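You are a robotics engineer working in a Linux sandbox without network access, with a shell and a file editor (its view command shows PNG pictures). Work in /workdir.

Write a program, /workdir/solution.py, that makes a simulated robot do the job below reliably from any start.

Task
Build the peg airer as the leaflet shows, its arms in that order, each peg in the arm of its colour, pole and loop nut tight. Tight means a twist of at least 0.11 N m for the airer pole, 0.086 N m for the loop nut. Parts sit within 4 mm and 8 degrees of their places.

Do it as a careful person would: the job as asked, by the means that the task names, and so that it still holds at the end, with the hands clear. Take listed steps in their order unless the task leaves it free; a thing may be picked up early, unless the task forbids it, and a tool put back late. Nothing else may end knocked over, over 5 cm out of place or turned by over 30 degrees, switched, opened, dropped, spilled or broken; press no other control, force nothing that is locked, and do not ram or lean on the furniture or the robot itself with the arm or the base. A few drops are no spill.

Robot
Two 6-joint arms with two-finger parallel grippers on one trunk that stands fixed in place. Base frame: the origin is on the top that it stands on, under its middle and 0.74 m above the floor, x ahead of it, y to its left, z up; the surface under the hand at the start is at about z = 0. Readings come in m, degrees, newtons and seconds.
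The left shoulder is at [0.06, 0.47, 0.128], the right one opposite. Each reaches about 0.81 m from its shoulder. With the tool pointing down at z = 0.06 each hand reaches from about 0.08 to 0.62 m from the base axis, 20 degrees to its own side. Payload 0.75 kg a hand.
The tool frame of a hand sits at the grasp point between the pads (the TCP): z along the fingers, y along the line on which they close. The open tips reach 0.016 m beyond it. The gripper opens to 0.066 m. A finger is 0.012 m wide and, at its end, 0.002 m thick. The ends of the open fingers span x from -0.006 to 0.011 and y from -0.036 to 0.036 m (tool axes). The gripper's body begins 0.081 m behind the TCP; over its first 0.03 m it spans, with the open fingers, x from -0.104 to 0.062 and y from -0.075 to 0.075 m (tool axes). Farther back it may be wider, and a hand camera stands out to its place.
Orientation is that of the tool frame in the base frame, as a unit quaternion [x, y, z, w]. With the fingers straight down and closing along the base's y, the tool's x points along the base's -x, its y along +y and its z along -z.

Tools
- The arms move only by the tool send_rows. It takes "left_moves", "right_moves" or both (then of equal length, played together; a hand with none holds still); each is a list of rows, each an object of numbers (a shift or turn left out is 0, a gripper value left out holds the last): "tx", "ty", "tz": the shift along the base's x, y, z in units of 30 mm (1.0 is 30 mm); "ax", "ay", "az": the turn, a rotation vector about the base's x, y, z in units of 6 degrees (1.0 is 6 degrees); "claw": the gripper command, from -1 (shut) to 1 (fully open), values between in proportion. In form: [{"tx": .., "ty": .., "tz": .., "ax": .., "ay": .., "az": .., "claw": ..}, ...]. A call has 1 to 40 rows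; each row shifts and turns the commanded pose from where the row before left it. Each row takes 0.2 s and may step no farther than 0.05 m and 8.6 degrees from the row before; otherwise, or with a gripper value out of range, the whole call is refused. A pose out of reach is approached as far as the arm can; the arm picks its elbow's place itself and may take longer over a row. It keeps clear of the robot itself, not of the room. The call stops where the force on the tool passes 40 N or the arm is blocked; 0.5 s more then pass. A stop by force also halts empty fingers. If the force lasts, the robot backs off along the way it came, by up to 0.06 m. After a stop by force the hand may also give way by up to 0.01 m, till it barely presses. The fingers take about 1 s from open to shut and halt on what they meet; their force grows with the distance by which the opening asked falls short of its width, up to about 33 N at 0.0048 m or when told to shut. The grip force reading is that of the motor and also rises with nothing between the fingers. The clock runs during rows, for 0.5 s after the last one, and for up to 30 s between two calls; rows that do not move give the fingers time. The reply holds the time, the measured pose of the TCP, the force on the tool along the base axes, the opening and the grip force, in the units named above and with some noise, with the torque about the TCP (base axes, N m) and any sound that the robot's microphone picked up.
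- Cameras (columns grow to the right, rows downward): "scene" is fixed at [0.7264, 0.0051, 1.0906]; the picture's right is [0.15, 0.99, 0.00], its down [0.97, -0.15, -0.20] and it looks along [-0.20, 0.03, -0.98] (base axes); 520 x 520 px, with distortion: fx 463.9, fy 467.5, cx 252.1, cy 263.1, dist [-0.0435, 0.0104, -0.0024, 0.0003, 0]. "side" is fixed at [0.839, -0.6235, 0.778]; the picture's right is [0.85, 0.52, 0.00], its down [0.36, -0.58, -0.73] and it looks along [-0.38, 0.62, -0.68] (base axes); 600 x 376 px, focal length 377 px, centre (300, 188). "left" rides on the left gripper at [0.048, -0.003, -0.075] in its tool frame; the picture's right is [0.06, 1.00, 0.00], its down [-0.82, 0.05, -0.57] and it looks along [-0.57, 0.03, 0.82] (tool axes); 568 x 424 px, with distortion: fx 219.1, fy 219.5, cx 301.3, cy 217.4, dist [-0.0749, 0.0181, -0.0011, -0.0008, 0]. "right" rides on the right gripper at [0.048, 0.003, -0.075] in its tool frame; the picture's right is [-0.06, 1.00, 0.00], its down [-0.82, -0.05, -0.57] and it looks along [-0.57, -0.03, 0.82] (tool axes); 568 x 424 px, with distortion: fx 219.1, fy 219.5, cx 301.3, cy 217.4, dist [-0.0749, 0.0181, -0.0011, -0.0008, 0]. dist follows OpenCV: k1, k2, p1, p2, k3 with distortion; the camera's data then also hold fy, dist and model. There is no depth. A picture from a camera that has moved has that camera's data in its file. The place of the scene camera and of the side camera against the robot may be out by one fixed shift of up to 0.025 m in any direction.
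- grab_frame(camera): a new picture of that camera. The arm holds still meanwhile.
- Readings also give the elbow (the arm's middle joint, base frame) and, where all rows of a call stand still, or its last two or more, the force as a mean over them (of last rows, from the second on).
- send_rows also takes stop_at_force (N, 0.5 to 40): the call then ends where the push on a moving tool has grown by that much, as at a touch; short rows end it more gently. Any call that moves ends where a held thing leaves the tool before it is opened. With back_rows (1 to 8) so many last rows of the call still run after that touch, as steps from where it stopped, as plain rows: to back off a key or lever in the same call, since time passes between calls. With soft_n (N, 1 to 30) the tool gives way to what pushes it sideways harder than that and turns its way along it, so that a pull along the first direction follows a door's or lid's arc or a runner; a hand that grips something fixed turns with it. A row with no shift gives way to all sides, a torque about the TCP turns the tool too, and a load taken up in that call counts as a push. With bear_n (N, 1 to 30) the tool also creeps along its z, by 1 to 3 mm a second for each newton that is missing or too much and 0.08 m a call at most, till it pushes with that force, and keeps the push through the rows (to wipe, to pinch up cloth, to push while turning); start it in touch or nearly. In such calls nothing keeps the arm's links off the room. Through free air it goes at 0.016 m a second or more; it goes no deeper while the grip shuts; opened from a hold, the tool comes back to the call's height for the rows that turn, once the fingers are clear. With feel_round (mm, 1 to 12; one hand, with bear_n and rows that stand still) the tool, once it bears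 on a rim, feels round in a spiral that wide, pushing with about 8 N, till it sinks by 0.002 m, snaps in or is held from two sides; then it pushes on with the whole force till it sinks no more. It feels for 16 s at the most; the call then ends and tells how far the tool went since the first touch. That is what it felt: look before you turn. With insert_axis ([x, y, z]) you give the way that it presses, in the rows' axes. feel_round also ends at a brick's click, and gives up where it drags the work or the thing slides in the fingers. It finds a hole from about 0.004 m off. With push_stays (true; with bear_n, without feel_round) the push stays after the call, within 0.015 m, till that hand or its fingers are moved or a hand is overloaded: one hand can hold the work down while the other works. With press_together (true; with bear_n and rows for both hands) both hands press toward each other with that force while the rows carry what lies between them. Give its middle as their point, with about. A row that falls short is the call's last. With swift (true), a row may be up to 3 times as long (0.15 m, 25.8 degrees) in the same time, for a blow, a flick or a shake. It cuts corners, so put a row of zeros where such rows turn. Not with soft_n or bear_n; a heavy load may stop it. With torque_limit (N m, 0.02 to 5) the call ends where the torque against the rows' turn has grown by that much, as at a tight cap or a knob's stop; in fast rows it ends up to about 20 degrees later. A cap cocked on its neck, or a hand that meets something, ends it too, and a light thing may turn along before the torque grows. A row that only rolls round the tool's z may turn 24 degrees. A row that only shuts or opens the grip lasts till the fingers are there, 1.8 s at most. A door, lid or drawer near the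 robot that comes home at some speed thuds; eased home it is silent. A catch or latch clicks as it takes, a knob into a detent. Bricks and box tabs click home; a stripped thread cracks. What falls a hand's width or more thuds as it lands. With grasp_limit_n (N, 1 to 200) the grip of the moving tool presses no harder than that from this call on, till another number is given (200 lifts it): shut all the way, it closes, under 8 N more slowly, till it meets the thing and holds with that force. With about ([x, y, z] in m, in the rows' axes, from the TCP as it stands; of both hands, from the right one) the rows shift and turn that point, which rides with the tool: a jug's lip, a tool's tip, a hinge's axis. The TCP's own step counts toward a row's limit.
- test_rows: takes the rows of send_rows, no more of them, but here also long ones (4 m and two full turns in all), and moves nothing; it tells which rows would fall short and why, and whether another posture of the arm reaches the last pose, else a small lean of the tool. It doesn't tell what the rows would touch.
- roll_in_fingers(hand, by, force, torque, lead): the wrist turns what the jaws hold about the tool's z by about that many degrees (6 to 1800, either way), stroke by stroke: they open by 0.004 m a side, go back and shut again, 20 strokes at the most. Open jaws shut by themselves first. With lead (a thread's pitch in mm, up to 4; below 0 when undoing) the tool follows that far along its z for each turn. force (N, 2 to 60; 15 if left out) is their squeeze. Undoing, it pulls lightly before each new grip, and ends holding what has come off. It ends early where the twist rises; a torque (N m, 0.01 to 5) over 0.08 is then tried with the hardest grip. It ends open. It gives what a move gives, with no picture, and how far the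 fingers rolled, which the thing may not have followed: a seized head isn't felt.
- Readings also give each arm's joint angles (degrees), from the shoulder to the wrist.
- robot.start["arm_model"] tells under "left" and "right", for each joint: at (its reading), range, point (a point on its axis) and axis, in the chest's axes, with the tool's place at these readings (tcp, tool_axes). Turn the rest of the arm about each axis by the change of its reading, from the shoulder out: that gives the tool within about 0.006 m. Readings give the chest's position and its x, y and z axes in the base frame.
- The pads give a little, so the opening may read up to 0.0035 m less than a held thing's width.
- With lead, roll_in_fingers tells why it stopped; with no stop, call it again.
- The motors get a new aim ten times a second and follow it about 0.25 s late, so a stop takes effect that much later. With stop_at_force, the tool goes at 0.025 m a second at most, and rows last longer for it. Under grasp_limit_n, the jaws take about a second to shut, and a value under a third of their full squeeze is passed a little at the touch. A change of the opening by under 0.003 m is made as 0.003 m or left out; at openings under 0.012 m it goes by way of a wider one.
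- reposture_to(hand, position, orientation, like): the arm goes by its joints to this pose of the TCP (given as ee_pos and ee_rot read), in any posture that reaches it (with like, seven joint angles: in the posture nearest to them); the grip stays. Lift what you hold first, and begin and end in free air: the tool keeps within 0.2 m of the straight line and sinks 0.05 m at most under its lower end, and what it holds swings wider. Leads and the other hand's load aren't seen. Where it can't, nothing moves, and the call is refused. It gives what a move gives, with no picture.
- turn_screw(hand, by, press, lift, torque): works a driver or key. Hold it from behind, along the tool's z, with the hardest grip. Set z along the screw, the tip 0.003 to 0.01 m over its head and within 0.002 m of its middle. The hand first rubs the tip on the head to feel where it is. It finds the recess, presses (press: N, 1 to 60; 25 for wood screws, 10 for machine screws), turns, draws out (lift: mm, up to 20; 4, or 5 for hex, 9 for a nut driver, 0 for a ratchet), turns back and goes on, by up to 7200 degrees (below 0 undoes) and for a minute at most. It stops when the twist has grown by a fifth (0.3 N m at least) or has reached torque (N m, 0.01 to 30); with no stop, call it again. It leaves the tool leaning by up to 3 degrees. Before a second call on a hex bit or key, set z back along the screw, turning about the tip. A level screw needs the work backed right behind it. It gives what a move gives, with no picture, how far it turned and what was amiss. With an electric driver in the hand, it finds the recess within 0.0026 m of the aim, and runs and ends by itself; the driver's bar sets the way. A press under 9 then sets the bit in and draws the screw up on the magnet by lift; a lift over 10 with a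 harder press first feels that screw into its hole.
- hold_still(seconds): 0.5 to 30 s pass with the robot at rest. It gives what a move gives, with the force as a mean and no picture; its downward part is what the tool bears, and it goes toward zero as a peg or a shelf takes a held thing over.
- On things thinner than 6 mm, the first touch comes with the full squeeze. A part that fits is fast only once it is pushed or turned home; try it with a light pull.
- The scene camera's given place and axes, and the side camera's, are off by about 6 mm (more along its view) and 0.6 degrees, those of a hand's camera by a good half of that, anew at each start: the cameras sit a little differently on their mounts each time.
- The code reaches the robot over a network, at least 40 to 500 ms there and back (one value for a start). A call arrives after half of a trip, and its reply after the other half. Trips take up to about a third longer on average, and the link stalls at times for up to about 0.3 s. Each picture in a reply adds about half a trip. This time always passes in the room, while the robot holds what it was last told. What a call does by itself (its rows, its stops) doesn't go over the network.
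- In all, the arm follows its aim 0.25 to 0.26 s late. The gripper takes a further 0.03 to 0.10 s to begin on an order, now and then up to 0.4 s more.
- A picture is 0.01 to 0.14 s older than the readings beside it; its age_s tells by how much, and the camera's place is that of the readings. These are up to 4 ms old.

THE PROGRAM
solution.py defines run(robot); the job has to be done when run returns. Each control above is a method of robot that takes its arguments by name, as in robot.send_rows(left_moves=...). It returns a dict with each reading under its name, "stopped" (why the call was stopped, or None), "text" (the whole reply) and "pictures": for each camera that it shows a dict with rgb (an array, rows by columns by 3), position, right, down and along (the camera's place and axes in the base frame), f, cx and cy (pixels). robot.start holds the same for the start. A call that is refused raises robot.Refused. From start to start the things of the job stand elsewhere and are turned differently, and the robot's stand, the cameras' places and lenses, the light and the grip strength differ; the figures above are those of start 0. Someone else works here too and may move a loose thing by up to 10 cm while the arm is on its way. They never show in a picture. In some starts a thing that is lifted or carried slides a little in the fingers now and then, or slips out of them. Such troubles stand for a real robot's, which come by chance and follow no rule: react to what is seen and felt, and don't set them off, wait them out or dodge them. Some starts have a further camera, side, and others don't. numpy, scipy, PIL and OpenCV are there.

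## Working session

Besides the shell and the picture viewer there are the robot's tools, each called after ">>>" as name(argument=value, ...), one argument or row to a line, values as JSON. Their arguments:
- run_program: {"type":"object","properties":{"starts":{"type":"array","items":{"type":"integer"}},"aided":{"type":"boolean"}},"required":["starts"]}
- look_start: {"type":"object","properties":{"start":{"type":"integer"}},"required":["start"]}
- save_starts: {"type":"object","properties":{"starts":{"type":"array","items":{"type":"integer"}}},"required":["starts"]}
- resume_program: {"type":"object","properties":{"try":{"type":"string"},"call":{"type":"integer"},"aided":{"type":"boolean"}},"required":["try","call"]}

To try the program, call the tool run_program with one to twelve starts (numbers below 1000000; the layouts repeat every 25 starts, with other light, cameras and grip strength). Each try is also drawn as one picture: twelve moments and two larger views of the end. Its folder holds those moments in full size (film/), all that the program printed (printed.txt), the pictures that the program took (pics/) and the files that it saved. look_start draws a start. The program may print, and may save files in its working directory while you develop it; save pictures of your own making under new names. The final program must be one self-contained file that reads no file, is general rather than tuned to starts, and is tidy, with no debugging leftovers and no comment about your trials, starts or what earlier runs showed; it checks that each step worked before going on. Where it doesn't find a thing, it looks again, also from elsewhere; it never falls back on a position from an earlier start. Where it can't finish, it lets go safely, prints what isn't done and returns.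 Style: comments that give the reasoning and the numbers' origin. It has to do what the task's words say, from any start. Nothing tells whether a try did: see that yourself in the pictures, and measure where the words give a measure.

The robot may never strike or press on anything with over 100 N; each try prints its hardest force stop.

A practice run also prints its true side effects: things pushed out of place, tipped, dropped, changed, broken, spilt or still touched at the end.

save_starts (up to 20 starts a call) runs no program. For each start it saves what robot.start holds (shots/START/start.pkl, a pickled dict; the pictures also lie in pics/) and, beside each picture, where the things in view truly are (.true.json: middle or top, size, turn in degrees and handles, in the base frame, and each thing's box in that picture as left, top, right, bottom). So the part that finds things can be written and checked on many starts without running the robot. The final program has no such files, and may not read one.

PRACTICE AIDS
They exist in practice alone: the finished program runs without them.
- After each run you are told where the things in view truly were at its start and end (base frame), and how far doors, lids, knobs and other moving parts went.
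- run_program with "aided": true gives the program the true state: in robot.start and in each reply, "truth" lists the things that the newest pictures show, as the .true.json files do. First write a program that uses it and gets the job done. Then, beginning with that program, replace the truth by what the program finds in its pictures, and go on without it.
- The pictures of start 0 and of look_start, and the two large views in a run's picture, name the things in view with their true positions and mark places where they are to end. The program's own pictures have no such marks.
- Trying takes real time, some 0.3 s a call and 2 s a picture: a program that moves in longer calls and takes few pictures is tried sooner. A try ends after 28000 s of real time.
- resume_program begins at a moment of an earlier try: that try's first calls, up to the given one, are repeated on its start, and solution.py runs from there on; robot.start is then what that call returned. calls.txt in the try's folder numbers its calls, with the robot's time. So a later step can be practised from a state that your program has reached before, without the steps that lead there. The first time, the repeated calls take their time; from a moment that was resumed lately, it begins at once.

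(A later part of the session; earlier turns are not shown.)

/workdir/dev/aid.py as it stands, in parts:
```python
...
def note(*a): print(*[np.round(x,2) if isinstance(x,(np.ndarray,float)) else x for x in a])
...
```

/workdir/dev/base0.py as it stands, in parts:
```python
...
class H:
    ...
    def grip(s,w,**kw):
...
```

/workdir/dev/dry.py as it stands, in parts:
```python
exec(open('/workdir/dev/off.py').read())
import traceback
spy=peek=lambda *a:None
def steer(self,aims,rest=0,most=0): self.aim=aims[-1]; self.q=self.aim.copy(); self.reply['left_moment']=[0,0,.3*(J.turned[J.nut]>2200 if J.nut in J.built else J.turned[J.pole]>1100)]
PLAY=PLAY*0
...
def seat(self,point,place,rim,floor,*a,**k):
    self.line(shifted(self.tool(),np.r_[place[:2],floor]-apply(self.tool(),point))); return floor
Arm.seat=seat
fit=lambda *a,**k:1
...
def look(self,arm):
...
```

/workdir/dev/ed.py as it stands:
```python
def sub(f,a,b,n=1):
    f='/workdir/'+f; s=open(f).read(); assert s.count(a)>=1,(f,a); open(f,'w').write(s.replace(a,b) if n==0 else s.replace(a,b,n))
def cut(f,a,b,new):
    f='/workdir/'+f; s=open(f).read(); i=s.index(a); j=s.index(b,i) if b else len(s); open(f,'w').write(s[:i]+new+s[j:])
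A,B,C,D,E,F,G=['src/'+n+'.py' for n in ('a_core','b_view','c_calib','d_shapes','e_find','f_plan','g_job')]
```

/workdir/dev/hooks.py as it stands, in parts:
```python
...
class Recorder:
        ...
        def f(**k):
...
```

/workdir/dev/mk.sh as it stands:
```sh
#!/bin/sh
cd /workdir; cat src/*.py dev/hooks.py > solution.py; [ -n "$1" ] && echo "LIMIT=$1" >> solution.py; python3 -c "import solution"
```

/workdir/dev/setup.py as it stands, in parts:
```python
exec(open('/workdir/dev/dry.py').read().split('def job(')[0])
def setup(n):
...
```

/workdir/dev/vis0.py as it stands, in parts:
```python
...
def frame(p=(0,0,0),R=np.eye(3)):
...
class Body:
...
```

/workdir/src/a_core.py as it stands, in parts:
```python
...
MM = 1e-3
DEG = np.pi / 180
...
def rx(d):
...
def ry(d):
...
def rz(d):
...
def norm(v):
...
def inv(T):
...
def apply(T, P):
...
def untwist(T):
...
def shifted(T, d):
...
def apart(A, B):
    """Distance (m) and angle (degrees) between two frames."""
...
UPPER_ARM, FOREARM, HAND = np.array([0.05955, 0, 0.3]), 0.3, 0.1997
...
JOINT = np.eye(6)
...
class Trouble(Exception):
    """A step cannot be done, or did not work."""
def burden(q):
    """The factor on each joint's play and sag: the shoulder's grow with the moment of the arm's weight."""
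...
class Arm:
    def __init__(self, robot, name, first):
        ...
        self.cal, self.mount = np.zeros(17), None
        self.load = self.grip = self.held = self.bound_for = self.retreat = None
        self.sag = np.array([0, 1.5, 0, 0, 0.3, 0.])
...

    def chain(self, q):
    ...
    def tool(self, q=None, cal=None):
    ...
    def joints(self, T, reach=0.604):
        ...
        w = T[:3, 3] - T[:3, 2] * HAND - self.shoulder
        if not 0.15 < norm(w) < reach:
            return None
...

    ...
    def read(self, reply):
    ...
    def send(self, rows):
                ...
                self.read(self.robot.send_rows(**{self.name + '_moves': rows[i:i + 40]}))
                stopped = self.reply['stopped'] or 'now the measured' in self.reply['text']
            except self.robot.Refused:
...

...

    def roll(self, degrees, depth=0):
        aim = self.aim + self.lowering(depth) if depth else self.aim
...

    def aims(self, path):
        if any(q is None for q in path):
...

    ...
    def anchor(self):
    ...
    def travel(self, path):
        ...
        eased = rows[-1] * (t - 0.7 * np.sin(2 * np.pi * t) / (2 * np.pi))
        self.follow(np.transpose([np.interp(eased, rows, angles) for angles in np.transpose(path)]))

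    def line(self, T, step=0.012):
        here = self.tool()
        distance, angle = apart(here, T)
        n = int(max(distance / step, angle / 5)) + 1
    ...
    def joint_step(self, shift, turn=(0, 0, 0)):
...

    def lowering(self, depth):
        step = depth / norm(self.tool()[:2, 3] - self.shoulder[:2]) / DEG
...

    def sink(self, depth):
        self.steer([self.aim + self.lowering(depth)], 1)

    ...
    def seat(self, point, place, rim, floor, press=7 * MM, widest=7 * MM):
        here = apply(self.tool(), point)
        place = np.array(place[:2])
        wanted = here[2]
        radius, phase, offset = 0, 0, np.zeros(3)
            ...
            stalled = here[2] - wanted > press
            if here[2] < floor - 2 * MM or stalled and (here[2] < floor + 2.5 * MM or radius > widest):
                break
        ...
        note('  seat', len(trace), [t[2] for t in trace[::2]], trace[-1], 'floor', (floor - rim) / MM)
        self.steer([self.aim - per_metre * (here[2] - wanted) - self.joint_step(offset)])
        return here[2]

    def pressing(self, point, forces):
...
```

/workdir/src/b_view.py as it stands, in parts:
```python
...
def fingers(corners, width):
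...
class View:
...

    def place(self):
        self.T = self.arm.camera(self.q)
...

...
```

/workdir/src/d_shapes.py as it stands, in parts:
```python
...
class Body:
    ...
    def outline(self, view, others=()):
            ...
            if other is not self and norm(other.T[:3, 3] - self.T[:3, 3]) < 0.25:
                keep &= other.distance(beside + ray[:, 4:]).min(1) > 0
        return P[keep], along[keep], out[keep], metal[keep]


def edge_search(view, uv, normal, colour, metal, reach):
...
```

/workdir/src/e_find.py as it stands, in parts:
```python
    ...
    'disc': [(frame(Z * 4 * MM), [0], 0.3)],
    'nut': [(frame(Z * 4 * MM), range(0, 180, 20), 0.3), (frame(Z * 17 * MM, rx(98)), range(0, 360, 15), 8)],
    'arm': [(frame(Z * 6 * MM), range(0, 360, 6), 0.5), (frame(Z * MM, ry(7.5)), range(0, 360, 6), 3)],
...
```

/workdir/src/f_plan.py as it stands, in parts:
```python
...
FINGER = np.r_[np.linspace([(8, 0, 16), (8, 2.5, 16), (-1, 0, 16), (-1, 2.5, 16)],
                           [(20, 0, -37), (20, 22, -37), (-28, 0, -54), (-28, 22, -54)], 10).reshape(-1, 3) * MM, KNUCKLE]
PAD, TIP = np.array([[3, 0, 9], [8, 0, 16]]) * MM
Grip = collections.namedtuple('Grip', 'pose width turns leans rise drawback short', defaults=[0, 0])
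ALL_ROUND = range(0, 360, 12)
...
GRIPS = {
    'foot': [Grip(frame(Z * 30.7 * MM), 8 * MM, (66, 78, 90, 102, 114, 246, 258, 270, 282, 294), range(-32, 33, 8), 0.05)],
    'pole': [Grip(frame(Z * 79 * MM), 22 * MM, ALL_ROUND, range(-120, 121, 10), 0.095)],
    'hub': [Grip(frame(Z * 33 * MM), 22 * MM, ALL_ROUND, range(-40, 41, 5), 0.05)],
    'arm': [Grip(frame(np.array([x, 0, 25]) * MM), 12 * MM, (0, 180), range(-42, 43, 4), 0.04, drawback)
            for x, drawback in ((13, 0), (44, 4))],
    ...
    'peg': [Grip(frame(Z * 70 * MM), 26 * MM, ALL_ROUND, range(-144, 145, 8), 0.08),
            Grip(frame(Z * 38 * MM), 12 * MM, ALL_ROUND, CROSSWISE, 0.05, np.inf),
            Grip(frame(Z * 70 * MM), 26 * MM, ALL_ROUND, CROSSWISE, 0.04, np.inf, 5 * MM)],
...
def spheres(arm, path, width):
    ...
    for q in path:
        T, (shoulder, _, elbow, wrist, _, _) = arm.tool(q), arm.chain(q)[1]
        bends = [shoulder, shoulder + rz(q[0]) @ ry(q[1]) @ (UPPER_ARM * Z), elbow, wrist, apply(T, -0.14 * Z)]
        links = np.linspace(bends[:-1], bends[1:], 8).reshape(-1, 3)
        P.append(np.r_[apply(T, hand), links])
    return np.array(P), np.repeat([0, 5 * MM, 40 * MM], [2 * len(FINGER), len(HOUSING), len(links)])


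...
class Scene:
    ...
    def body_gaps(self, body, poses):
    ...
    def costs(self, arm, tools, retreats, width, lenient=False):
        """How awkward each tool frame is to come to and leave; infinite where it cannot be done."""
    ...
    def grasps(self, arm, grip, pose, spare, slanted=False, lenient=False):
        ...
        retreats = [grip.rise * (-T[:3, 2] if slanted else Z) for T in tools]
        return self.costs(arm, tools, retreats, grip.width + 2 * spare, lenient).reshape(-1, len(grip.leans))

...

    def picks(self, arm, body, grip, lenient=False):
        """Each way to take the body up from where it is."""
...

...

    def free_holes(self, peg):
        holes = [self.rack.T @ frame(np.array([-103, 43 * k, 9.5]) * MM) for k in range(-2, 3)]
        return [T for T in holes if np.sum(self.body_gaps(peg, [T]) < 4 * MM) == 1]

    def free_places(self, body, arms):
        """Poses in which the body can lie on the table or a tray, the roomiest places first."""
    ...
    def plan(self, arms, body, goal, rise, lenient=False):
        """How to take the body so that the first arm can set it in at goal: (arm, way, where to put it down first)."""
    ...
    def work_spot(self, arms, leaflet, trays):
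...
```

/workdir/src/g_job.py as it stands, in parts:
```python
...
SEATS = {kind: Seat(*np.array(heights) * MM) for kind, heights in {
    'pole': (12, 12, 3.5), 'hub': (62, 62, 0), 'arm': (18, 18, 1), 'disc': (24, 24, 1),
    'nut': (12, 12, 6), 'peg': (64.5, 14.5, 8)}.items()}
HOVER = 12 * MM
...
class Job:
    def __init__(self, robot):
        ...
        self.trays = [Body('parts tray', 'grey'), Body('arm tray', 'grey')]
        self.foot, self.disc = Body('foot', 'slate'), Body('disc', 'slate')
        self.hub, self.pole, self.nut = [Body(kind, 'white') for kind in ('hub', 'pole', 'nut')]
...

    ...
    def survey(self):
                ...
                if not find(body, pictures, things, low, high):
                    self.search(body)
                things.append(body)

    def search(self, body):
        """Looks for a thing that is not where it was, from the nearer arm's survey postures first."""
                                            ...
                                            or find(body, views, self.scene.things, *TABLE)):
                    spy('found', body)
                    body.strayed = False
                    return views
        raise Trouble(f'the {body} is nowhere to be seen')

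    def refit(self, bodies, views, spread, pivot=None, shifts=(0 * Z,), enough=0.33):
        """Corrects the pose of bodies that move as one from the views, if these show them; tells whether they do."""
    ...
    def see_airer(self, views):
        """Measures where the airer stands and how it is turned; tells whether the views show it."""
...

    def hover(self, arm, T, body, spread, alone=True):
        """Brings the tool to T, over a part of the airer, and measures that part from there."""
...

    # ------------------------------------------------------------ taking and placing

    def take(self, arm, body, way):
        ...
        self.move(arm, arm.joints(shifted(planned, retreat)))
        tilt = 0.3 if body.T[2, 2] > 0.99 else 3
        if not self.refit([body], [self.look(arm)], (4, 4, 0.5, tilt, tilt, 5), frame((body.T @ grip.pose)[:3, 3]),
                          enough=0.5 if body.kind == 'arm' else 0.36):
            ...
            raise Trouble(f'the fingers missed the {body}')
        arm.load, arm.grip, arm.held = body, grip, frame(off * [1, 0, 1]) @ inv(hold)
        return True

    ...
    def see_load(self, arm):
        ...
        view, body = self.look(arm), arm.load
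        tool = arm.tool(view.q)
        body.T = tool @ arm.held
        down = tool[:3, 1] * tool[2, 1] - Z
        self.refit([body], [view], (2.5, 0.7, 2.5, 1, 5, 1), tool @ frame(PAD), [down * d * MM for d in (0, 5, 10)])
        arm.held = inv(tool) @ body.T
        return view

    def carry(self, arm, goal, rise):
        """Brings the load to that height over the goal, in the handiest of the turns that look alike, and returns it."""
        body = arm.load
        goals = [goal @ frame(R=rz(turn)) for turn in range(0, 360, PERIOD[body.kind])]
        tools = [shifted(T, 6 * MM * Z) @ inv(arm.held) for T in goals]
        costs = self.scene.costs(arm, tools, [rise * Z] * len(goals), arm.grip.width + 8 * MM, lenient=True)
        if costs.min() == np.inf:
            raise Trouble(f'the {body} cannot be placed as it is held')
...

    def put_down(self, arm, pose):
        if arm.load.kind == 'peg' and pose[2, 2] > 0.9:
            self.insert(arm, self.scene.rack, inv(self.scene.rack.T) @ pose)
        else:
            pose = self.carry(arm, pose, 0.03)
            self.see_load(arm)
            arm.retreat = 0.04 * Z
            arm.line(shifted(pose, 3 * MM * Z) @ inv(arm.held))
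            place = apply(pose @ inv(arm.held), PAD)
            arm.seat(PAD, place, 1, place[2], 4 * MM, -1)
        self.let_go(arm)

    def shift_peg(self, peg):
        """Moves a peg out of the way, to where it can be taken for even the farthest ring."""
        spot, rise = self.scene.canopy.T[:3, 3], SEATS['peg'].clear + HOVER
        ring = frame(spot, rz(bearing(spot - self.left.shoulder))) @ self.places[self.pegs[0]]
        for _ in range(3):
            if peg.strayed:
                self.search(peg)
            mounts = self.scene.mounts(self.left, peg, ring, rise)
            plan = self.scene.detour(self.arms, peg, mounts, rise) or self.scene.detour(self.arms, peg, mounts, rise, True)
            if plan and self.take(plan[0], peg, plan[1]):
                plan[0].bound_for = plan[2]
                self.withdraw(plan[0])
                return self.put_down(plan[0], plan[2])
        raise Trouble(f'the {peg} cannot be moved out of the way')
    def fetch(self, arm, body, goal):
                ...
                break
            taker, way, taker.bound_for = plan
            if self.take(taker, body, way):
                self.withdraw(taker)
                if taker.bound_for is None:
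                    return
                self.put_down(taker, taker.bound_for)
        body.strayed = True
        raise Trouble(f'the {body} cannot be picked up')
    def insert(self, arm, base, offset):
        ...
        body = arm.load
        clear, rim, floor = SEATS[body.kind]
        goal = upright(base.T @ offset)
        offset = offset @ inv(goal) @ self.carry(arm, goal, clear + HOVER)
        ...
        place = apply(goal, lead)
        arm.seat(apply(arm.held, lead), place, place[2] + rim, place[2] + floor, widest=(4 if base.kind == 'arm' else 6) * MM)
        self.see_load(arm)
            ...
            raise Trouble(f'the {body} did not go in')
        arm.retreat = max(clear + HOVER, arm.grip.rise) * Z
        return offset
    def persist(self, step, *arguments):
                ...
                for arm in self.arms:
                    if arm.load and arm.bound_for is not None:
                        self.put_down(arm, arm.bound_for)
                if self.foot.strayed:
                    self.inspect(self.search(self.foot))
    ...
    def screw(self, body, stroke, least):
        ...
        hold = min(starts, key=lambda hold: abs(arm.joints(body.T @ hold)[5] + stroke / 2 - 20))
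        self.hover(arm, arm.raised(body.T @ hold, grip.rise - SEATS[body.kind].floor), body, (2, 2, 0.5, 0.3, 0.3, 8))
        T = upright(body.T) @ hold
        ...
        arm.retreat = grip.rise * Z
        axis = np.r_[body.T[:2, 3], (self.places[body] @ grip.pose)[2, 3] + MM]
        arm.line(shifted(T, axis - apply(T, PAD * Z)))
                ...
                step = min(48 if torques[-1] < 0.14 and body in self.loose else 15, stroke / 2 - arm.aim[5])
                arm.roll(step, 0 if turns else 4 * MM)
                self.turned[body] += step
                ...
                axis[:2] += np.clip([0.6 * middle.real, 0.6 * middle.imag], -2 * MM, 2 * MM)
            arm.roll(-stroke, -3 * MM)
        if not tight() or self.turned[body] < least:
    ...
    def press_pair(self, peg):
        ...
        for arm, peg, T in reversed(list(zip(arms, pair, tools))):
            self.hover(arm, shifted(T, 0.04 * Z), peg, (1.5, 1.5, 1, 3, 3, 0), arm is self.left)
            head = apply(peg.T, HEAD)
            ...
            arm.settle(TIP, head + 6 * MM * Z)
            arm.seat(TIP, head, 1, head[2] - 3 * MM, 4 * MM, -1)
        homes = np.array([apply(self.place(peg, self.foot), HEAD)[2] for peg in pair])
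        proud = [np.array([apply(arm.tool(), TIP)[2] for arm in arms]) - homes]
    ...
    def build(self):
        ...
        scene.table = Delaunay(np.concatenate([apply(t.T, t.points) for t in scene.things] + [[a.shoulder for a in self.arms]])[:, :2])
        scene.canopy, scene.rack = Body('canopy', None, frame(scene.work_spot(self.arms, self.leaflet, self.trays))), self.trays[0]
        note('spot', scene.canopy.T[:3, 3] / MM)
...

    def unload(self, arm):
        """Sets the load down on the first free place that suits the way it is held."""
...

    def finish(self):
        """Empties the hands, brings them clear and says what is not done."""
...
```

```bash
cd /workdir && cp -r src src_v3 && cat > /tmp/e.py <<'E'
exec(open('/workdir/dev/ed.py').read())
sub(A,"stopped = self.reply['stopped'] or 'now the measured' in self.reply['text']","stopped = self.reply['stopped'] or any(words in self.reply['text'] for words in ('now the measured', 'out of reach'))")
sub(A,"if not 0.15 < norm(w) < reach:","if not 0.22 < norm(w) < reach:")
sub(A,"self.load = self.grip = self.held = self.bound_for = self.retreat = None","self.load = self.grip = self.gripped = self.held = self.retreat = None\n        self.chances = 0")
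sub(A,"""for angles in np.transpose(path)]))
""","""for angles in np.transpose(path)]))
        if max(abs(self.q - path[-1])) > 12:
            self.anchor()
            raise Trouble(f'the {self.name} arm did not get there')
""")
cut(A,"    def roll(self, degrees, depth=0):","    def aims(","""    def roll(self, degrees, lowering=0):
        shares = [0] * bool(np.any(lowering)) + [0.5] * bool(abs(degrees) > 90) + [1]
        self.steer([self.aim + lowering + JOINT[5] * degrees * share for share in shares], most=23.9)

""")
cut(A,"    def lowering(self, depth):","    def sink(","""    def lowering(self, depth, way=None):
        step = depth / norm(self.tool()[:2, 3] - self.shoulder[:2]) / DEG
        way = np.sign(step) if way is None else way
        slack = (way - self.way[1]) * PLAY * burden(self.q) * 0.85
        self.way[1] = way
        return JOINT[1] * (slack + step)

""")
sub(A,"""        place = np.array(place[:2])
""","""        place, bottom = np.array(place[:2]), place[2] - 7 * MM
""")
sub(A,"if here[2] < floor - 2 * MM or stalled and","if here[2] < bottom or stalled and")
sub(A,"""self.joint_step(offset)])
        return here[2]
""","""self.joint_step(offset)])
        return stalled
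""")
# outline
sub(D,"""                keep &= other.distance(beside + ray[:, 4:]).min(1) > 0
""","""                keep &= other.distance(beside + ray[:, 4:]).min(1) > 0
                if other.colour == self.colour:
                    keep &= mouth | (other.distance(beside - 1.4 * ray).min(1) > 0)
""")
sub(E,"(frame(Z * 17 * MM, rx(98)), range(0, 360, 15), 8)","(frame(Z * 18 * MM, rx(105)), range(0, 360, 15), 8)")
# plan
sub(F,"""            Grip(frame(Z * 38 * MM), 12 * MM,""","""            Grip(frame(Z * 75 * MM), 26 * MM, ALL_ROUND, range(-48, 49, 8), 0.08, 1),
            Grip(frame(Z * 38 * MM), 12 * MM,""")
cut(F,"        T, (shoulder, _, elbow, wrist, _, _) =","        P.append(np.r_[apply(T, hand), links])","""        T, (_, (shoulder, _, elbow, wrist, _, _), axes) = arm.tool(q), arm.chain(q)
        crook, wide = shoulder + rz(q[0]) @ ry(q[1]) @ (UPPER_ARM * Z), 18 * MM * axes[2]
        bends = [shoulder, crook + wide, elbow + wide, elbow - wide, crook - wide, shoulder, elbow, wrist, apply(T, -0.14 * Z)]
        links = np.delete(np.linspace(bends[:-1], bends[1:], 8), [2, 5], 1).reshape(-1, 3)
""")
cut(F,"        return self.costs(arm, tools, retreats, grip.width + 2 * spare","    def picks(","""        costs = self.costs(arm, tools, retreats, grip.width + 2 * spare, lenient)
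        shut, reached = np.concatenate(fingers(FINGER[:12], grip.width + 4 * MM)), np.flatnonzero(costs < np.inf)
        if len(reached):
            gaps = self.gaps(np.array([apply(tools[k], shut) for k in reached]), np.zeros(len(shut)))
            costs[reached[gaps.min(1) < -MM]] = np.inf
        return costs.reshape(-1, len(grip.leans))

    def lifts(self, body, retreat):
        gaps = self.body_gaps(body, [shifted(body.T, retreat * share) for share in np.linspace(0, 1, 6)])
        return np.all((gaps[0] < -2 * MM) & (norm(retreat[:2]) == 0) | (gaps[1:] > -MM))

""")
sub(F,"""    def free_holes(self, peg):
        holes = [self.rack.T @ frame(np.array([-103, 43 * k, 9.5]) * MM) for k in range(-2, 3)]
        return [T for T in holes if""","""    def holes(self):
        return [self.rack.T @ frame(np.array([-103, 43 * k, 9.5]) * MM) for k in range(-2, 3)]

    def free_holes(self, peg):
        return [T for T in self.holes() if""")
# job
sub(G,"'peg': (64.5, 14.5, 8)","'peg': (64.5, 14.5, 11)")
cut(G,"    def refit(self","    def place(",'''    def refit(self, bodies, views, spread, pivot=None, moves=(), enough=0.33):
        """Corrects the pose of bodies that move as one from the views, if these show them; tells whether they do."""
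        before, fits = [body.T for body in bodies], []
        for move in (np.eye(4), *moves):
            for body, T in zip(bodies, before):
                body.T = move @ T
            support = fit(bodies, views, spread, self.scene.things, pivot, (14, 8, 5, 3, 2))
            fits.append((support - 0.14 * bool(fits), [body.T for body in bodies]))
            if fits[0][0] > 0.8:
                break
        support, poses = max(fits, key=lambda f: f[0])
        P = frame(before[0][:3, 3]) if pivot is None else pivot
        note('  refit', 'airer' if len(bodies) > 2 else bodies[0], [round(float(f[0]), 2) for f in fits], ST['n'], untwist(inv(P) @ poses[0] @ inv(before[0]) @ P) / np.repeat([MM, DEG], 3))
        for body, T in zip(bodies, poses if support > enough else before):
            body.T = T
        spy('', bodies[-1])
        return support > enough

''')
cut(G,"    def hover(self","    # ------------------------------------------------------------ taking",'''    def hover(self, arm, T, bodies, spread, alone=True):
        """Brings the tool to T, over parts of the airer, and measures them from there."""
        self.move(arm, arm.joints(T), alone)
        body, views = bodies[-1], [self.look(arm)]
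        before = body.T
        self.see_airer(views)
        if not self.refit(bodies, views, spread, body.T @ GRIPS[body.kind][0].pose) or apart(body.T, before)[0] > 0.015:
            self.foot.strayed = True
            raise Trouble(f'the {body} is not where it was')

''')
sub(G,"""        tilt = 0.3 if body.T[2, 2] > 0.99 else 3
""","""        tilt = 0.3 if body.T[2, 2] > 0.99 else 3
""")
sub(G,"""        arm.load, arm.grip, arm.held = body, grip, frame(off * [1, 0, 1]) @ inv(hold)
""","""        arm.load, arm.grip, arm.chances = body, grip, 0
        arm.gripped = arm.held = frame(off * [1, 0, 1]) @ inv(hold)
""")
cut(G,"        tool = arm.tool(view.q)\n        body.T = tool @ arm.held","    def carry(",'''        tool = arm.tool(view.q)
        body.T, pads = tool @ arm.gripped, tool @ frame(PAD)
        slides = [frame((tool[:3, 1] * tool[2, 1] - Z) * d * MM) for d in (5, 10, 15)]
        swings = [pads @ frame(R=ry(d)) @ inv(pads) for d in (-36, -24, -12, 12, 24, 36)]
        self.refit([body], [view], (2, 0.7, 2, 1, 4, 1), pads, slides + swings)
        arm.held = inv(tool) @ body.T
        distance, angle = apart(arm.gripped @ arm.grip.pose, arm.held @ arm.grip.pose)
        if distance > 4 * MM or angle > 7:
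            arm.gripped = arm.held
        if angle > 18:
            raise Trouble(f'the {body} has swung in the fingers')
        return view

''')
cut(G,"    def put_down(self","    def shift_peg(",'''    def put_down(self, arm, pose):
        body, rack = arm.load, self.scene.rack
        if body.kind == 'peg' and pose[2, 2] > 0.9:
            offset = self.insert(arm, rack, inv(rack.T) @ pose)
            self.let_go(arm)
            body.T = rack.T @ offset
        else:
            pose = self.carry(arm, pose, 0.03)
            self.see_load(arm)
            arm.retreat = 0.04 * Z
            arm.line(shifted(pose, 3 * MM * Z) @ inv(arm.held))
            place = apply(pose @ inv(arm.held), PAD)
            arm.seat(PAD, place, 1, place[2], 4 * MM, -1)
            self.let_go(arm)

    def unload(self, arm):
        """Sets the load down on the first free place that suits the way it is held."""
        scene, body = self.scene, arm.load
        holes = scene.free_holes(body) if body.kind == 'peg' and arm.chances >= 0 else []
        for pose in itertools.chain(holes, *scene.free_places(body, [arm])):
            if scene.costs(arm, [shifted(pose, 6 * MM * Z) @ inv(arm.held)], [0.08 * Z], arm.width + 0.01)[0] < np.inf:
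                return self.put_down(arm, pose)
        raise Trouble(f'there is no safe place for the {body}')

''')
i=open('/workdir/'+G).read().rindex("    def unload(self"); s=open('/workdir/'+G).read(); j=s.index("    def finish(self"); open('/workdir/'+G,'w').write(s[:i]+s[j:])
sub(G,"                plan[0].bound_for = plan[2]\n","")
sub(G,"""            taker, way, taker.bound_for = plan
            if self.take(taker, body, way):
                self.withdraw(taker)
                if taker.bound_for is None:
                    return
                self.put_down(taker, taker.bound_for)
""","""            taker, way, stop = plan
            if self.take(taker, body, way):
                taker.chances = 2 * (stop is None)
                self.withdraw(taker)
                if stop is None:
                    return
                self.put_down(taker, stop)
""")
sub(G,"""                    if arm.load and arm.bound_for is not None:
                        self.put_down(arm, arm.bound_for)
""","""                    if arm.load and arm.chances <= 0:
                        self.unload(arm)
""")
sub(G,"""        clear, rim, floor = SEATS[body.kind]
        goal = upright""","""        clear, rim, floor = SEATS[body.kind] if base in self.built else SEATS['peg']._replace(floor=5 * MM)
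        arm.chances -= 1
        goal = upright""")
cut(G,"        arm.seat(apply(arm.held, lead), place","        arm.retreat = max(clear + HOVER, arm.grip.rise)",'''        met = arm.seat(apply(arm.held, lead), place, place[2] + rim, place[2] + floor, widest=(4 if base.kind == 'arm' else 6) * MM)
        view = self.see_load(arm)
        if base.kind == 'arm':
            self.refit([base], [view], spread, frame(goal[:3, 3]))
        off = apply(body.T, lead) - apply(base.T @ offset, lead)
        note('  height', off / MM, met)
        if not met or norm(off[:2]) > 9 * MM or off[2] > floor + (7 * MM if base.kind == 'arm' else max(3 * MM, 0.3 * (rim - floor))):
            arm.retreat = (clear + HOVER - off[2]) * Z
            raise Trouble(f'the {body} did not go in')
''')
sub(G,"grip.rise - SEATS[body.kind].floor), body, (2, 2,","grip.rise - SEATS[body.kind].floor), [body], (2, 2,")
sub(G,"(self.places[body] @ grip.pose)[2, 3] + MM]","(self.places[body] @ grip.pose)[2, 3] + 2.5 * MM]")
sub(G,"arm.roll(step, 0 if turns else 4 * MM)","arm.roll(step, 0 if turns else arm.lowering(4 * MM))")
sub(G,"arm.roll(-stroke, -3 * MM)","arm.roll(-stroke, arm.lowering(-4 * MM, 0))")
sub(G,"self.hover(arm, shifted(T, 0.04 * Z), peg, (1.5, 1.5, 1, 3, 3, 0), arm is self.left)","self.hover(arm, shifted(T, 0.04 * Z), [self.bars[self.pegs.index(peg)], peg], (2.5, 2.5, 1, 0.5, 0.5, 2), arm is self.left)")
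sub(G,"""            arm.seat(TIP, head, 1, head[2] - 3 * MM, 4 * MM, -1)
""","""            if not arm.seat(TIP, head - SEATS['peg'].floor * Z * (peg in self.loose), 1, head[2], 4 * MM, -1):
                raise Trouble(f'the fingertips missed the {peg}')
""")
sub(G,"""                    spy('found', body)
                    body.strayed = False
""","""                    spy('found', body)
                    body.strayed = False
                    self.hang(body)
""")
sub(G,"""    def refit(self""",'''    def hang(self, body):
        """A peg that is upright over a hole of the rack hangs in it, which gives its height."""
        for hole in self.scene.holes() if body.kind == 'peg' else ():
            if apart(body.T, hole)[0] < 0.014 and body.T[2, 2] > 0.98:
                body.T = hole

    def refit(self''')
sub(G,"""                    self.search(body)
                things.append(body)
""","""                    self.search(body)
                self.hang(body)
                things.append(body)
""")
sub(G,"""        self.foot, self.disc = Body(""","""        self.scene.rack = self.trays[0]
        self.foot, self.disc = Body(""")
sub(G,"scene.canopy, scene.rack = Body('canopy', None, frame(scene.work_spot(self.arms, self.leaflet, self.trays))), self.trays[0]","scene.canopy = Body('canopy', None, frame(scene.work_spot(self.arms, self.leaflet, self.trays)))")
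sub('dev/dry.py',"-apply(self.tool(),point))); return floor","-apply(self.tool(),point))); return True")
E
python3 /tmp/e.py && sh dev/mk.sh && grep -n "bound_for\|GRIPS\['peg'\]" src/*.py; time python3 dev/dry.py 101 107
```

```text
src/f_plan.py:240:                holes = self.free_holes(body) if grip is GRIPS['peg'][0] else []
src/g_job.py:432:                shut_in = out < 0.15 or out < 0.22 and all(way.cost > 8 for way in scene.picks(self.left, peg, GRIPS['peg'][0]))
101 t110 OK via 3 ['press red peg green peg [2.43 2.95 2.4   inf] [55, 25]', 'press pink peg yellow peg [ inf 1.18  inf 1.64] [25, 25]', 'press blue peg yellow peg [4.85  inf 6.12 6.03] [35, 25]']
107 t40 OK via 0 ['press red peg green peg [1.66 1.83 1.64 4.07] [45, 25]', 'press pink peg yellow peg [ inf 1.18  inf 1.21] [25, 25]', 'press blue peg yellow peg [4.41  inf 5.5  5.05] [25, 25]']
real	1m50.596s
user	2m28.786s
sys	0m1.337s
```

```bash
cd /workdir && cat > /tmp/e.py <<'E'
exec(open('/workdir/dev/ed.py').read())
sub(G,"                body.T = hole\n","                body.T = frame([*body.T[:2, 3], hole[2, 3]])\n")
E
python3 /tmp/e.py; cat > solution.py <<'E'
import time
def run(robot):
    t=time.time(); robot.hold_still(seconds=8); print(round(t)%10000, round(time.time()-t,1))
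E
(python3 dev/dry.py 102 109 113 119 > /tmp/dry1.txt 2>&1 &)
```

```text
(no output)
```

>>> run_program(
  starts=[101,102,103,104,105,106,107],
  aided=true,
)

```text
start 101: the program ran to its end; ended at 9 s after 1 calls; force stops 0; side effects: none; picture: runs/036_start101/film.png
truly, at the start (base frame, m): airer foot middle [0.456, 0.003, 0.016], turned 65.0 degrees; airer hub middle [0.54, 0.257, 0.023], turned 95.0 degrees; red airer arm middle [0.567, -0.337, 0.022], turned 89.0 degrees; red swivel peg middle [0.322, 0.393, 0.038], turned -179.0 degrees; yellow airer arm middle [0.432, -0.335, 0.022], turned 89.0 degrees; yellow swivel peg middle [0.521, 0.186, 0.038], turned 119.0 degrees; green airer arm middle [0.522, -0.336, 0.022], turned 89.0 degrees; green swivel peg middle [0.584, 0.141, 0.038], turned -178.0 degrees; blue airer arm middle [0.387, -0.334, 0.022], turned 89.0 degrees; blue swivel peg middle [0.461, 0.142, 0.038], turned 73.0 degrees; pink airer arm middle [0.477, -0.335, 0.022], turned 89.0 degrees; pink swivel peg middle [0.408, 0.443, 0.038], turned -105.0 degrees; clamp disc middle [0.622, 0.265, 0.01], turned 95.0 degrees; airer pole middle [0.525, 0.386, 0.08], turned 95.0 degrees; loop nut middle [0.611, 0.384, 0.029], turned 95.0 degrees; airer leaflet middle [0.222, 0.049, 0.133], turned 95.0 degrees
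truly, at the end (base frame, m): airer foot middle [0.456, 0.003, 0.016], turned 65.0 degrees; airer hub middle [0.54, 0.257, 0.023], turned 95.0 degrees; red airer arm middle [0.567, -0.337, 0.022], turned 89.0 degrees; red swivel peg middle [0.322, 0.393, 0.038], turned -179.0 degrees; yellow airer arm middle [0.432, -0.335, 0.022], turned 89.0 degrees; yellow swivel peg middle [0.521, 0.186, 0.038], turned 119.0 degrees; green airer arm middle [0.522, -0.336, 0.022], turned 89.0 degrees; green swivel peg middle [0.584, 0.141, 0.038], turned -178.0 degrees; blue airer arm middle [0.387, -0.334, 0.022], turned 89.0 degrees; blue swivel peg middle [0.461, 0.142, 0.038], turned 73.0 degrees; pink airer arm middle [0.477, -0.335, 0.022], turned 89.0 degrees; pink swivel peg middle [0.408, 0.443, 0.038], turned -105.0 degrees; clamp disc middle [0.622, 0.265, 0.01], turned 95.0 degrees; airer pole middle [0.525, 0.386, 0.08], turned 95.0 degrees; loop nut middle [0.611, 0.384, 0.029], turned 95.0 degrees; airer leaflet middle [0.222, 0.049, 0.133], turned 95.0 degrees
3773 14.6

start 102: the program ran to its end; ended at 9 s after 1 calls; force stops 0; side effects: none; picture: runs/036_start102/film.png
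truly, at the start (base frame, m): airer foot middle [0.467, 0.001, 0.016], turned 108.0 degrees; airer hub middle [0.498, 0.26, 0.023], turned 90.0 degrees; red airer arm middle [0.577, -0.371, 0.022], turned 77.0 degrees; red swivel peg middle [0.374, 0.303, 0.016], turned -103.0 degrees; yellow airer arm middle [0.445, -0.34, 0.022], turned 77.0 degrees; yellow swivel peg middle [0.41, 0.166, 0.038], turned 164.0 degrees; green airer arm middle [0.533, -0.361, 0.022], turned 77.0 degrees; green swivel peg middle [0.46, 0.188, 0.038], turned 4.0 degrees; blue airer arm middle [0.402, -0.33, 0.022], turned 77.0 degrees; blue swivel peg middle [0.614, 0.152, 0.038], turned -71.0 degrees; pink airer arm middle [0.489, -0.35, 0.022], turned 77.0 degrees; pink swivel peg middle [0.367, 0.398, 0.038], turned -115.0 degrees; clamp disc middle [0.58, 0.26, 0.01], turned 90.0 degrees; airer pole middle [0.495, 0.39, 0.08], turned 90.0 degrees; loop nut middle [0.58, 0.38, 0.029], turned 90.0 degrees; airer leaflet middle [0.175, 0.037, 0.133], turned 86.0 degrees
truly, at the end (base frame, m): airer foot middle [0.467, 0.001, 0.016], turned 108.0 degrees; airer hub middle [0.498, 0.26, 0.023], turned 90.0 degrees; red airer arm middle [0.577, -0.371, 0.022], turned 77.0 degrees; red swivel peg middle [0.374, 0.303, 0.016], turned -103.0 degrees; yellow airer arm middle [0.445, -0.34, 0.022], turned 77.0 degrees; yellow swivel peg middle [0.41, 0.166, 0.038], turned 164.0 degrees; green airer arm middle [0.533, -0.361, 0.022], turned 77.0 degrees; green swivel peg middle [0.46, 0.188, 0.038], turned 4.0 degrees; blue airer arm middle [0.402, -0.33, 0.022], turned 77.0 degrees; blue swivel peg middle [0.614, 0.152, 0.038], turned -71.0 degrees; pink airer arm middle [0.489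, -0.35, 0.022], turned 77.0 degrees; pink swivel peg middle [0.367, 0.398, 0.038], turned -115.0 degrees; clamp disc middle [0.58, 0.26, 0.01], turned 90.0 degrees; airer pole middle [0.495, 0.39, 0.08], turned 90.0 degrees; loop nut middle [0.58, 0.38, 0.029], turned 90.0 degrees; airer leaflet middle [0.175, 0.037, 0.133], turned 86.0 degrees
3800 11.6

start 103: the program ran to its end; ended at 9 s after 1 calls; force stops 0; side effects: none; picture: runs/036_start103/film.png
truly, at the start (base frame, m): airer foot middle [0.455, -0.002, 0.016], turned 80.0 degrees; airer hub middle [0.519, 0.255, 0.023], turned 89.0 degrees; red airer arm middle [0.585, -0.368, 0.022], turned 76.0 degrees; red swivel peg middle [0.659, 0.366, 0.017], turned -40.0 degrees; yellow airer arm middle [0.454, -0.336, 0.022], turned 76.0 degrees; yellow swivel peg middle [0.485, 0.191, 0.038], turned 2.0 degrees; green airer arm middle [0.541, -0.357, 0.022], turned 76.0 degrees; green swivel peg middle [0.323, 0.408, 0.038], turned 21.0 degrees; blue airer arm middle [0.41, -0.326, 0.022], turned 76.0 degrees; blue swivel peg middle [0.673, 0.201, 0.038], turned -80.0 degrees; pink airer arm middle [0.498, -0.347, 0.022], turned 76.0 degrees; pink swivel peg middle [0.443, 0.146, 0.038], turned -97.0 degrees; clamp disc middle [0.601, 0.254, 0.01], turned 89.0 degrees; airer pole middle [0.519, 0.385, 0.08], turned 89.0 degrees; loop nut middle [0.603, 0.373, 0.029], turned 89.0 degrees; airer leaflet middle [0.19, 0.048, 0.133], turned 89.0 degrees
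truly, at the end (base frame, m): airer foot middle [0.455, -0.002, 0.016], turned 80.0 degrees; airer hub middle [0.519, 0.255, 0.023], turned 89.0 degrees; red airer arm middle [0.585, -0.368, 0.022], turned 76.0 degrees; red swivel peg middle [0.659, 0.366, 0.017], turned -40.0 degrees; yellow airer arm middle [0.454, -0.336, 0.022], turned 76.0 degrees; yellow swivel peg middle [0.485, 0.191, 0.038], turned 2.0 degrees; green airer arm middle [0.541, -0.357, 0.022], turned 76.0 degrees; green swivel peg middle [0.323, 0.408, 0.038], turned 21.0 degrees; blue airer arm middle [0.41, -0.326, 0.022], turned 76.0 degrees; blue swivel peg middle [0.673, 0.201, 0.038], turned -80.0 degrees; pink airer arm middle [0.498, -0.347, 0.022], turned 76.0 degrees; pink swivel peg middle [0.443, 0.146, 0.038], turned -97.0 degrees; clamp disc middle [0.601, 0.254, 0.01], turned 89.0 degrees; airer pole middle [0.519, 0.385, 0.08], turned 89.0 degrees; loop nut middle [0.603, 0.373, 0.029], turned 89.0 degrees; airer leaflet middle [0.19, 0.048, 0.133], turned 89.0 degrees
3773 11.2

start 104: the program ran to its end; ended at 9 s after 1 calls; force stops 0; side effects: none; picture: runs/036_start104/film.png
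truly, at the start (base frame, m): airer foot middle [0.444, -0.008, 0.016], turned 110.0 degrees; airer hub middle [0.498, 0.26, 0.023], turned 90.0 degrees; red airer arm middle [0.606, -0.344, 0.022], turned 102.0 degrees; red swivel peg middle [0.477, 0.163, 0.038], turned 125.0 degrees; yellow airer arm middle [0.474, -0.373, 0.022], turned 102.0 degrees; yellow swivel peg middle [0.67, 0.169, 0.038], turned -108.0 degrees; green airer arm middle [0.562, -0.354, 0.022], turned 102.0 degrees; green swivel peg middle [0.354, 0.374, 0.038], turned -65.0 degrees; blue airer arm middle [0.43, -0.383, 0.022], turned 102.0 degrees; blue swivel peg middle [0.665, 0.097, 0.038], turned -144.0 degrees; pink airer arm middle [0.518, -0.363, 0.022], turned 102.0 degrees; pink swivel peg middle [0.36, 0.277, 0.038], turned 159.0 degrees; clamp disc middle [0.58, 0.26, 0.01], turned 90.0 degrees; airer pole middle [0.495, 0.39, 0.08], turned 90.0 degrees; loop nut middle [0.58, 0.38, 0.029], turned 90.0 degrees; airer leaflet middle [0.183, 0.018, 0.133], turned 90.0 degrees
truly, at the end (base frame, m): airer foot middle [0.444, -0.008, 0.016], turned 110.0 degrees; airer hub middle [0.498, 0.26, 0.023], turned 90.0 degrees; red airer arm middle [0.606, -0.344, 0.022], turned 102.0 degrees; red swivel peg middle [0.477, 0.163, 0.038], turned 125.0 degrees; yellow airer arm middle [0.474, -0.373, 0.022], turned 102.0 degrees; yellow swivel peg middle [0.67, 0.169, 0.038], turned -108.0 degrees; green airer arm middle [0.562, -0.354, 0.022], turned 102.0 degrees; green swivel peg middle [0.354, 0.374, 0.038], turned -65.0 degrees; blue airer arm middle [0.43, -0.383, 0.022], turned 102.0 degrees; blue swivel peg middle [0.665, 0.097, 0.038], turned -144.0 degrees; pink airer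 arm middle [0.518, -0.363, 0.022], turned 102.0 degrees; pink swivel peg middle [0.36, 0.277, 0.038], turned 159.0 degrees; clamp disc middle [0.58, 0.26, 0.01], turned 90.0 degrees; airer pole middle [0.495, 0.39, 0.08], turned 90.0 degrees; loop nut middle [0.58, 0.38, 0.029], turned 90.0 degrees; airer leaflet middle [0.183, 0.018, 0.133], turned 90.0 degrees
3800 12.0

start 105: the program ran to its end; ended at 9 s after 1 calls; force stops 0; side effects: none; picture: runs/036_start105/film.png
truly, at the start (base frame, m): airer foot middle [0.459, 0.034, 0.016], turned 72.0 degrees; airer hub middle [0.525, 0.248, 0.023], turned 86.0 degrees; red airer arm middle [0.547, -0.373, 0.022], turned 82.0 degrees; red swivel peg middle [0.342, 0.16, 0.038], turned 0.0 degrees; yellow airer arm middle [0.413, -0.354, 0.022], turned 82.0 degrees; yellow swivel peg middle [0.347, 0.241, 0.038], turned 43.0 degrees; green airer arm middle [0.502, -0.367, 0.022], turned 82.0 degrees; green swivel peg middle [0.536, 0.436, 0.038], turned -81.0 degrees; blue airer arm middle [0.368, -0.348, 0.022], turned 82.0 degrees; blue swivel peg middle [0.482, 0.184, 0.038], turned -3.0 degrees; pink airer arm middle [0.457, -0.36, 0.022], turned 82.0 degrees; pink swivel peg middle [0.434, 0.474, 0.038], turned -73.0 degrees; clamp disc middle [0.607, 0.243, 0.01], turned 86.0 degrees; airer pole middle [0.531, 0.378, 0.08], turned 86.0 degrees; loop nut middle [0.615, 0.362, 0.029], turned 86.0 degrees; airer leaflet middle [0.19, 0.011, 0.133], turned 90.0 degrees
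truly, at the end (base frame, m): airer foot middle [0.459, 0.034, 0.016], turned 72.0 degrees; airer hub middle [0.525, 0.248, 0.023], turned 86.0 degrees; red airer arm middle [0.547, -0.373, 0.022], turned 82.0 degrees; red swivel peg middle [0.342, 0.16, 0.038], turned 0.0 degrees; yellow airer arm middle [0.413, -0.354, 0.022], turned 82.0 degrees; yellow swivel peg middle [0.347, 0.241, 0.038], turned 43.0 degrees; green airer arm middle [0.502, -0.367, 0.022], turned 82.0 degrees; green swivel peg middle [0.536, 0.436, 0.038], turned -81.0 degrees; blue airer arm middle [0.368, -0.348, 0.022], turned 82.0 degrees; blue swivel peg middle [0.482, 0.184, 0.038], turned -3.0 degrees; pink airer arm middle [0.457, -0.36, 0.022], turned 82.0 degrees; pink swivel peg middle [0.434, 0.474, 0.038], turned -73.0 degrees; clamp disc middle [0.607, 0.243, 0.01], turned 86.0 degrees; airer pole middle [0.531, 0.378, 0.08], turned 86.0 degrees; loop nut middle [0.615, 0.362, 0.029], turned 86.0 degrees; airer leaflet middle [0.19, 0.011, 0.133], turned 90.0 degrees
3774 13.5

start 106: the program ran to its end; ended at 9 s after 1 calls; force stops 0; side effects: none; picture: runs/036_start106/film.png
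truly, at the start (base frame, m): airer foot middle [0.439, -0.037, 0.016], turned 84.0 degrees; airer hub middle [0.498, 0.21, 0.023], turned 90.0 degrees; red airer arm middle [0.556, -0.423, 0.022], turned 74.0 degrees; red swivel peg middle [0.566, 0.112, 0.038], turned 78.0 degrees; yellow airer arm middle [0.426, -0.386, 0.022], turned 74.0 degrees; yellow swivel peg middle [0.415, 0.143, 0.038], turned 30.0 degrees; green airer arm middle [0.513, -0.411, 0.022], turned 74.0 degrees; green swivel peg middle [0.666, 0.347, 0.038], turned -111.0 degrees; blue airer arm middle [0.383, -0.374, 0.022], turned 74.0 degrees; blue swivel peg middle [0.349, 0.125, 0.038], turned 66.0 degrees; pink airer arm middle [0.469, -0.398, 0.022], turned 74.0 degrees; pink swivel peg middle [0.665, 0.294, 0.038], turned 43.0 degrees; clamp disc middle [0.58, 0.21, 0.01], turned 90.0 degrees; airer pole middle [0.495, 0.34, 0.08], turned 90.0 degrees; loop nut middle [0.58, 0.33, 0.029], turned 90.0 degrees; airer leaflet middle [0.187, -0.066, 0.133], turned 92.0 degrees
truly, at the end (base frame, m): airer foot middle [0.439, -0.037, 0.016], turned 84.0 degrees; airer hub middle [0.498, 0.21, 0.023], turned 90.0 degrees; red airer arm middle [0.556, -0.423, 0.022], turned 74.0 degrees; red swivel peg middle [0.566, 0.112, 0.038], turned 78.0 degrees; yellow airer arm middle [0.426, -0.386, 0.022], turned 74.0 degrees; yellow swivel peg middle [0.415, 0.143, 0.038], turned 30.0 degrees; green airer arm middle [0.513, -0.411, 0.022], turned 74.0 degrees; green swivel peg middle [0.666, 0.347, 0.038], turned -111.0 degrees; blue airer arm middle [0.383, -0.374, 0.022], turned 74.0 degrees; blue swivel peg middle [0.349, 0.125, 0.038], turned 66.0 degrees; pink airer arm middle [0.469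, -0.398, 0.022], turned 74.0 degrees; pink swivel peg middle [0.665, 0.294, 0.038], turned 43.0 degrees; clamp disc middle [0.58, 0.21, 0.01], turned 90.0 degrees; airer pole middle [0.495, 0.34, 0.08], turned 90.0 degrees; loop nut middle [0.58, 0.33, 0.029], turned 90.0 degrees; airer leaflet middle [0.187, -0.066, 0.133], turned 92.0 degrees
3798 13.0

start 107: the program ran to its end; ended at 9 s after 1 calls; force stops 0; side effects: none; picture: runs/036_start107/film.png
truly, at the start (base frame, m): airer foot middle [0.493, -0.019, 0.016], turned 97.0 degrees; airer hub middle [0.507, 0.251, 0.023], turned 92.0 degrees; red airer arm middle [0.58, -0.33, 0.022], turned 75.0 degrees; red swivel peg middle [0.43, 0.501, 0.038], turned -171.0 degrees; yellow airer arm middle [0.45, -0.295, 0.022], turned 75.0 degrees; yellow swivel peg middle [0.376, 0.287, 0.038], turned 93.0 degrees; green airer arm middle [0.537, -0.318, 0.022], turned 75.0 degrees; green swivel peg middle [0.415, 0.308, 0.048], turned -74.0 degrees; blue airer arm middle [0.406, -0.284, 0.022], turned 75.0 degrees; blue swivel peg middle [0.377, 0.48, 0.038], turned -25.0 degrees; pink airer arm middle [0.493, -0.307, 0.022], turned 75.0 degrees; pink swivel peg middle [0.499, 0.468, 0.038], turned 110.0 degrees; clamp disc middle [0.59, 0.254, 0.01], turned 92.0 degrees; airer pole middle [0.499, 0.381, 0.08], turned 92.0 degrees; loop nut middle [0.584, 0.374, 0.029], turned 92.0 degrees; airer leaflet middle [0.166, -0.053, 0.133], turned 88.0 degrees
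truly, at the end (base frame, m): airer foot middle [0.493, -0.019, 0.016], turned 97.0 degrees; airer hub middle [0.507, 0.251, 0.023], turned 92.0 degrees; red airer arm middle [0.58, -0.33, 0.022], turned 75.0 degrees; red swivel peg middle [0.43, 0.501, 0.038], turned -171.0 degrees; yellow airer arm middle [0.45, -0.295, 0.022], turned 75.0 degrees; yellow swivel peg middle [0.376, 0.287, 0.038], turned 93.0 degrees; green airer arm middle [0.537, -0.318, 0.022], turned 75.0 degrees; green swivel peg middle [0.415, 0.308, 0.048], turned -74.0 degrees; blue airer arm middle [0.406, -0.284, 0.022], turned 75.0 degrees; blue swivel peg middle [0.377, 0.48, 0.038], turned -25.0 degrees; pink airer arm middle [0.493, -0.307, 0.022], turned 75.0 degrees; pink swivel peg middle [0.499, 0.468, 0.038], turned 110.0 degrees; clamp disc middle [0.59, 0.254, 0.01], turned 92.0 degrees; airer pole middle [0.499, 0.381, 0.08], turned 92.0 degrees; loop nut middle [0.584, 0.374, 0.029], turned 92.0 degrees; airer leaflet middle [0.166, -0.053, 0.133], turned 88.0 degrees
3775 12.6
```

```bash
cd /workdir && sleep 100; cat /tmp/dry1.txt; sh dev/mk.sh
```

```text
102 t73 OK via 2 ['press red peg green peg [1.66 1.87 1.63 3.98] [45, 25]', 'press pink peg yellow peg [ inf 1.18  inf 1.2 ] [25, 25]', 'press blue peg yellow peg [4.41  inf 5.42 5.05] [25, 25]']
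109 t77 OK via 2 ['press red peg green peg [2.27 2.47 2.24  inf] [55, 25]', 'press pink peg yellow peg [ inf 1.18  inf 1.34] [25, 25]', 'press blue peg yellow peg [4.55  inf 5.7  5.9 ] [35, 25]']
113 t91 OK via 2 ['press red peg green peg [1.66 1.81 1.63 4.4 ] [45, 25]', 'press pink peg yellow peg [ inf 1.18  inf 1.21] [25, 25]', 'press blue peg yellow peg [4.42  inf 5.34 5.05] [25, 25]']
119 t53 OK via 2 ['press red peg green peg [3.45 3.48 3.41  inf] [65, 25]', 'press pink peg yellow peg [ inf 1.18  inf 1.72] [25, 25]', 'press blue peg yellow peg [4.93  inf 6.54 7.5 ] [45, 25]']
```

```bash
cd /workdir && (nohup python3 dev/dry.py > /tmp/dry_all.txt 2>&1 &) ; echo started
```

```text
started
```

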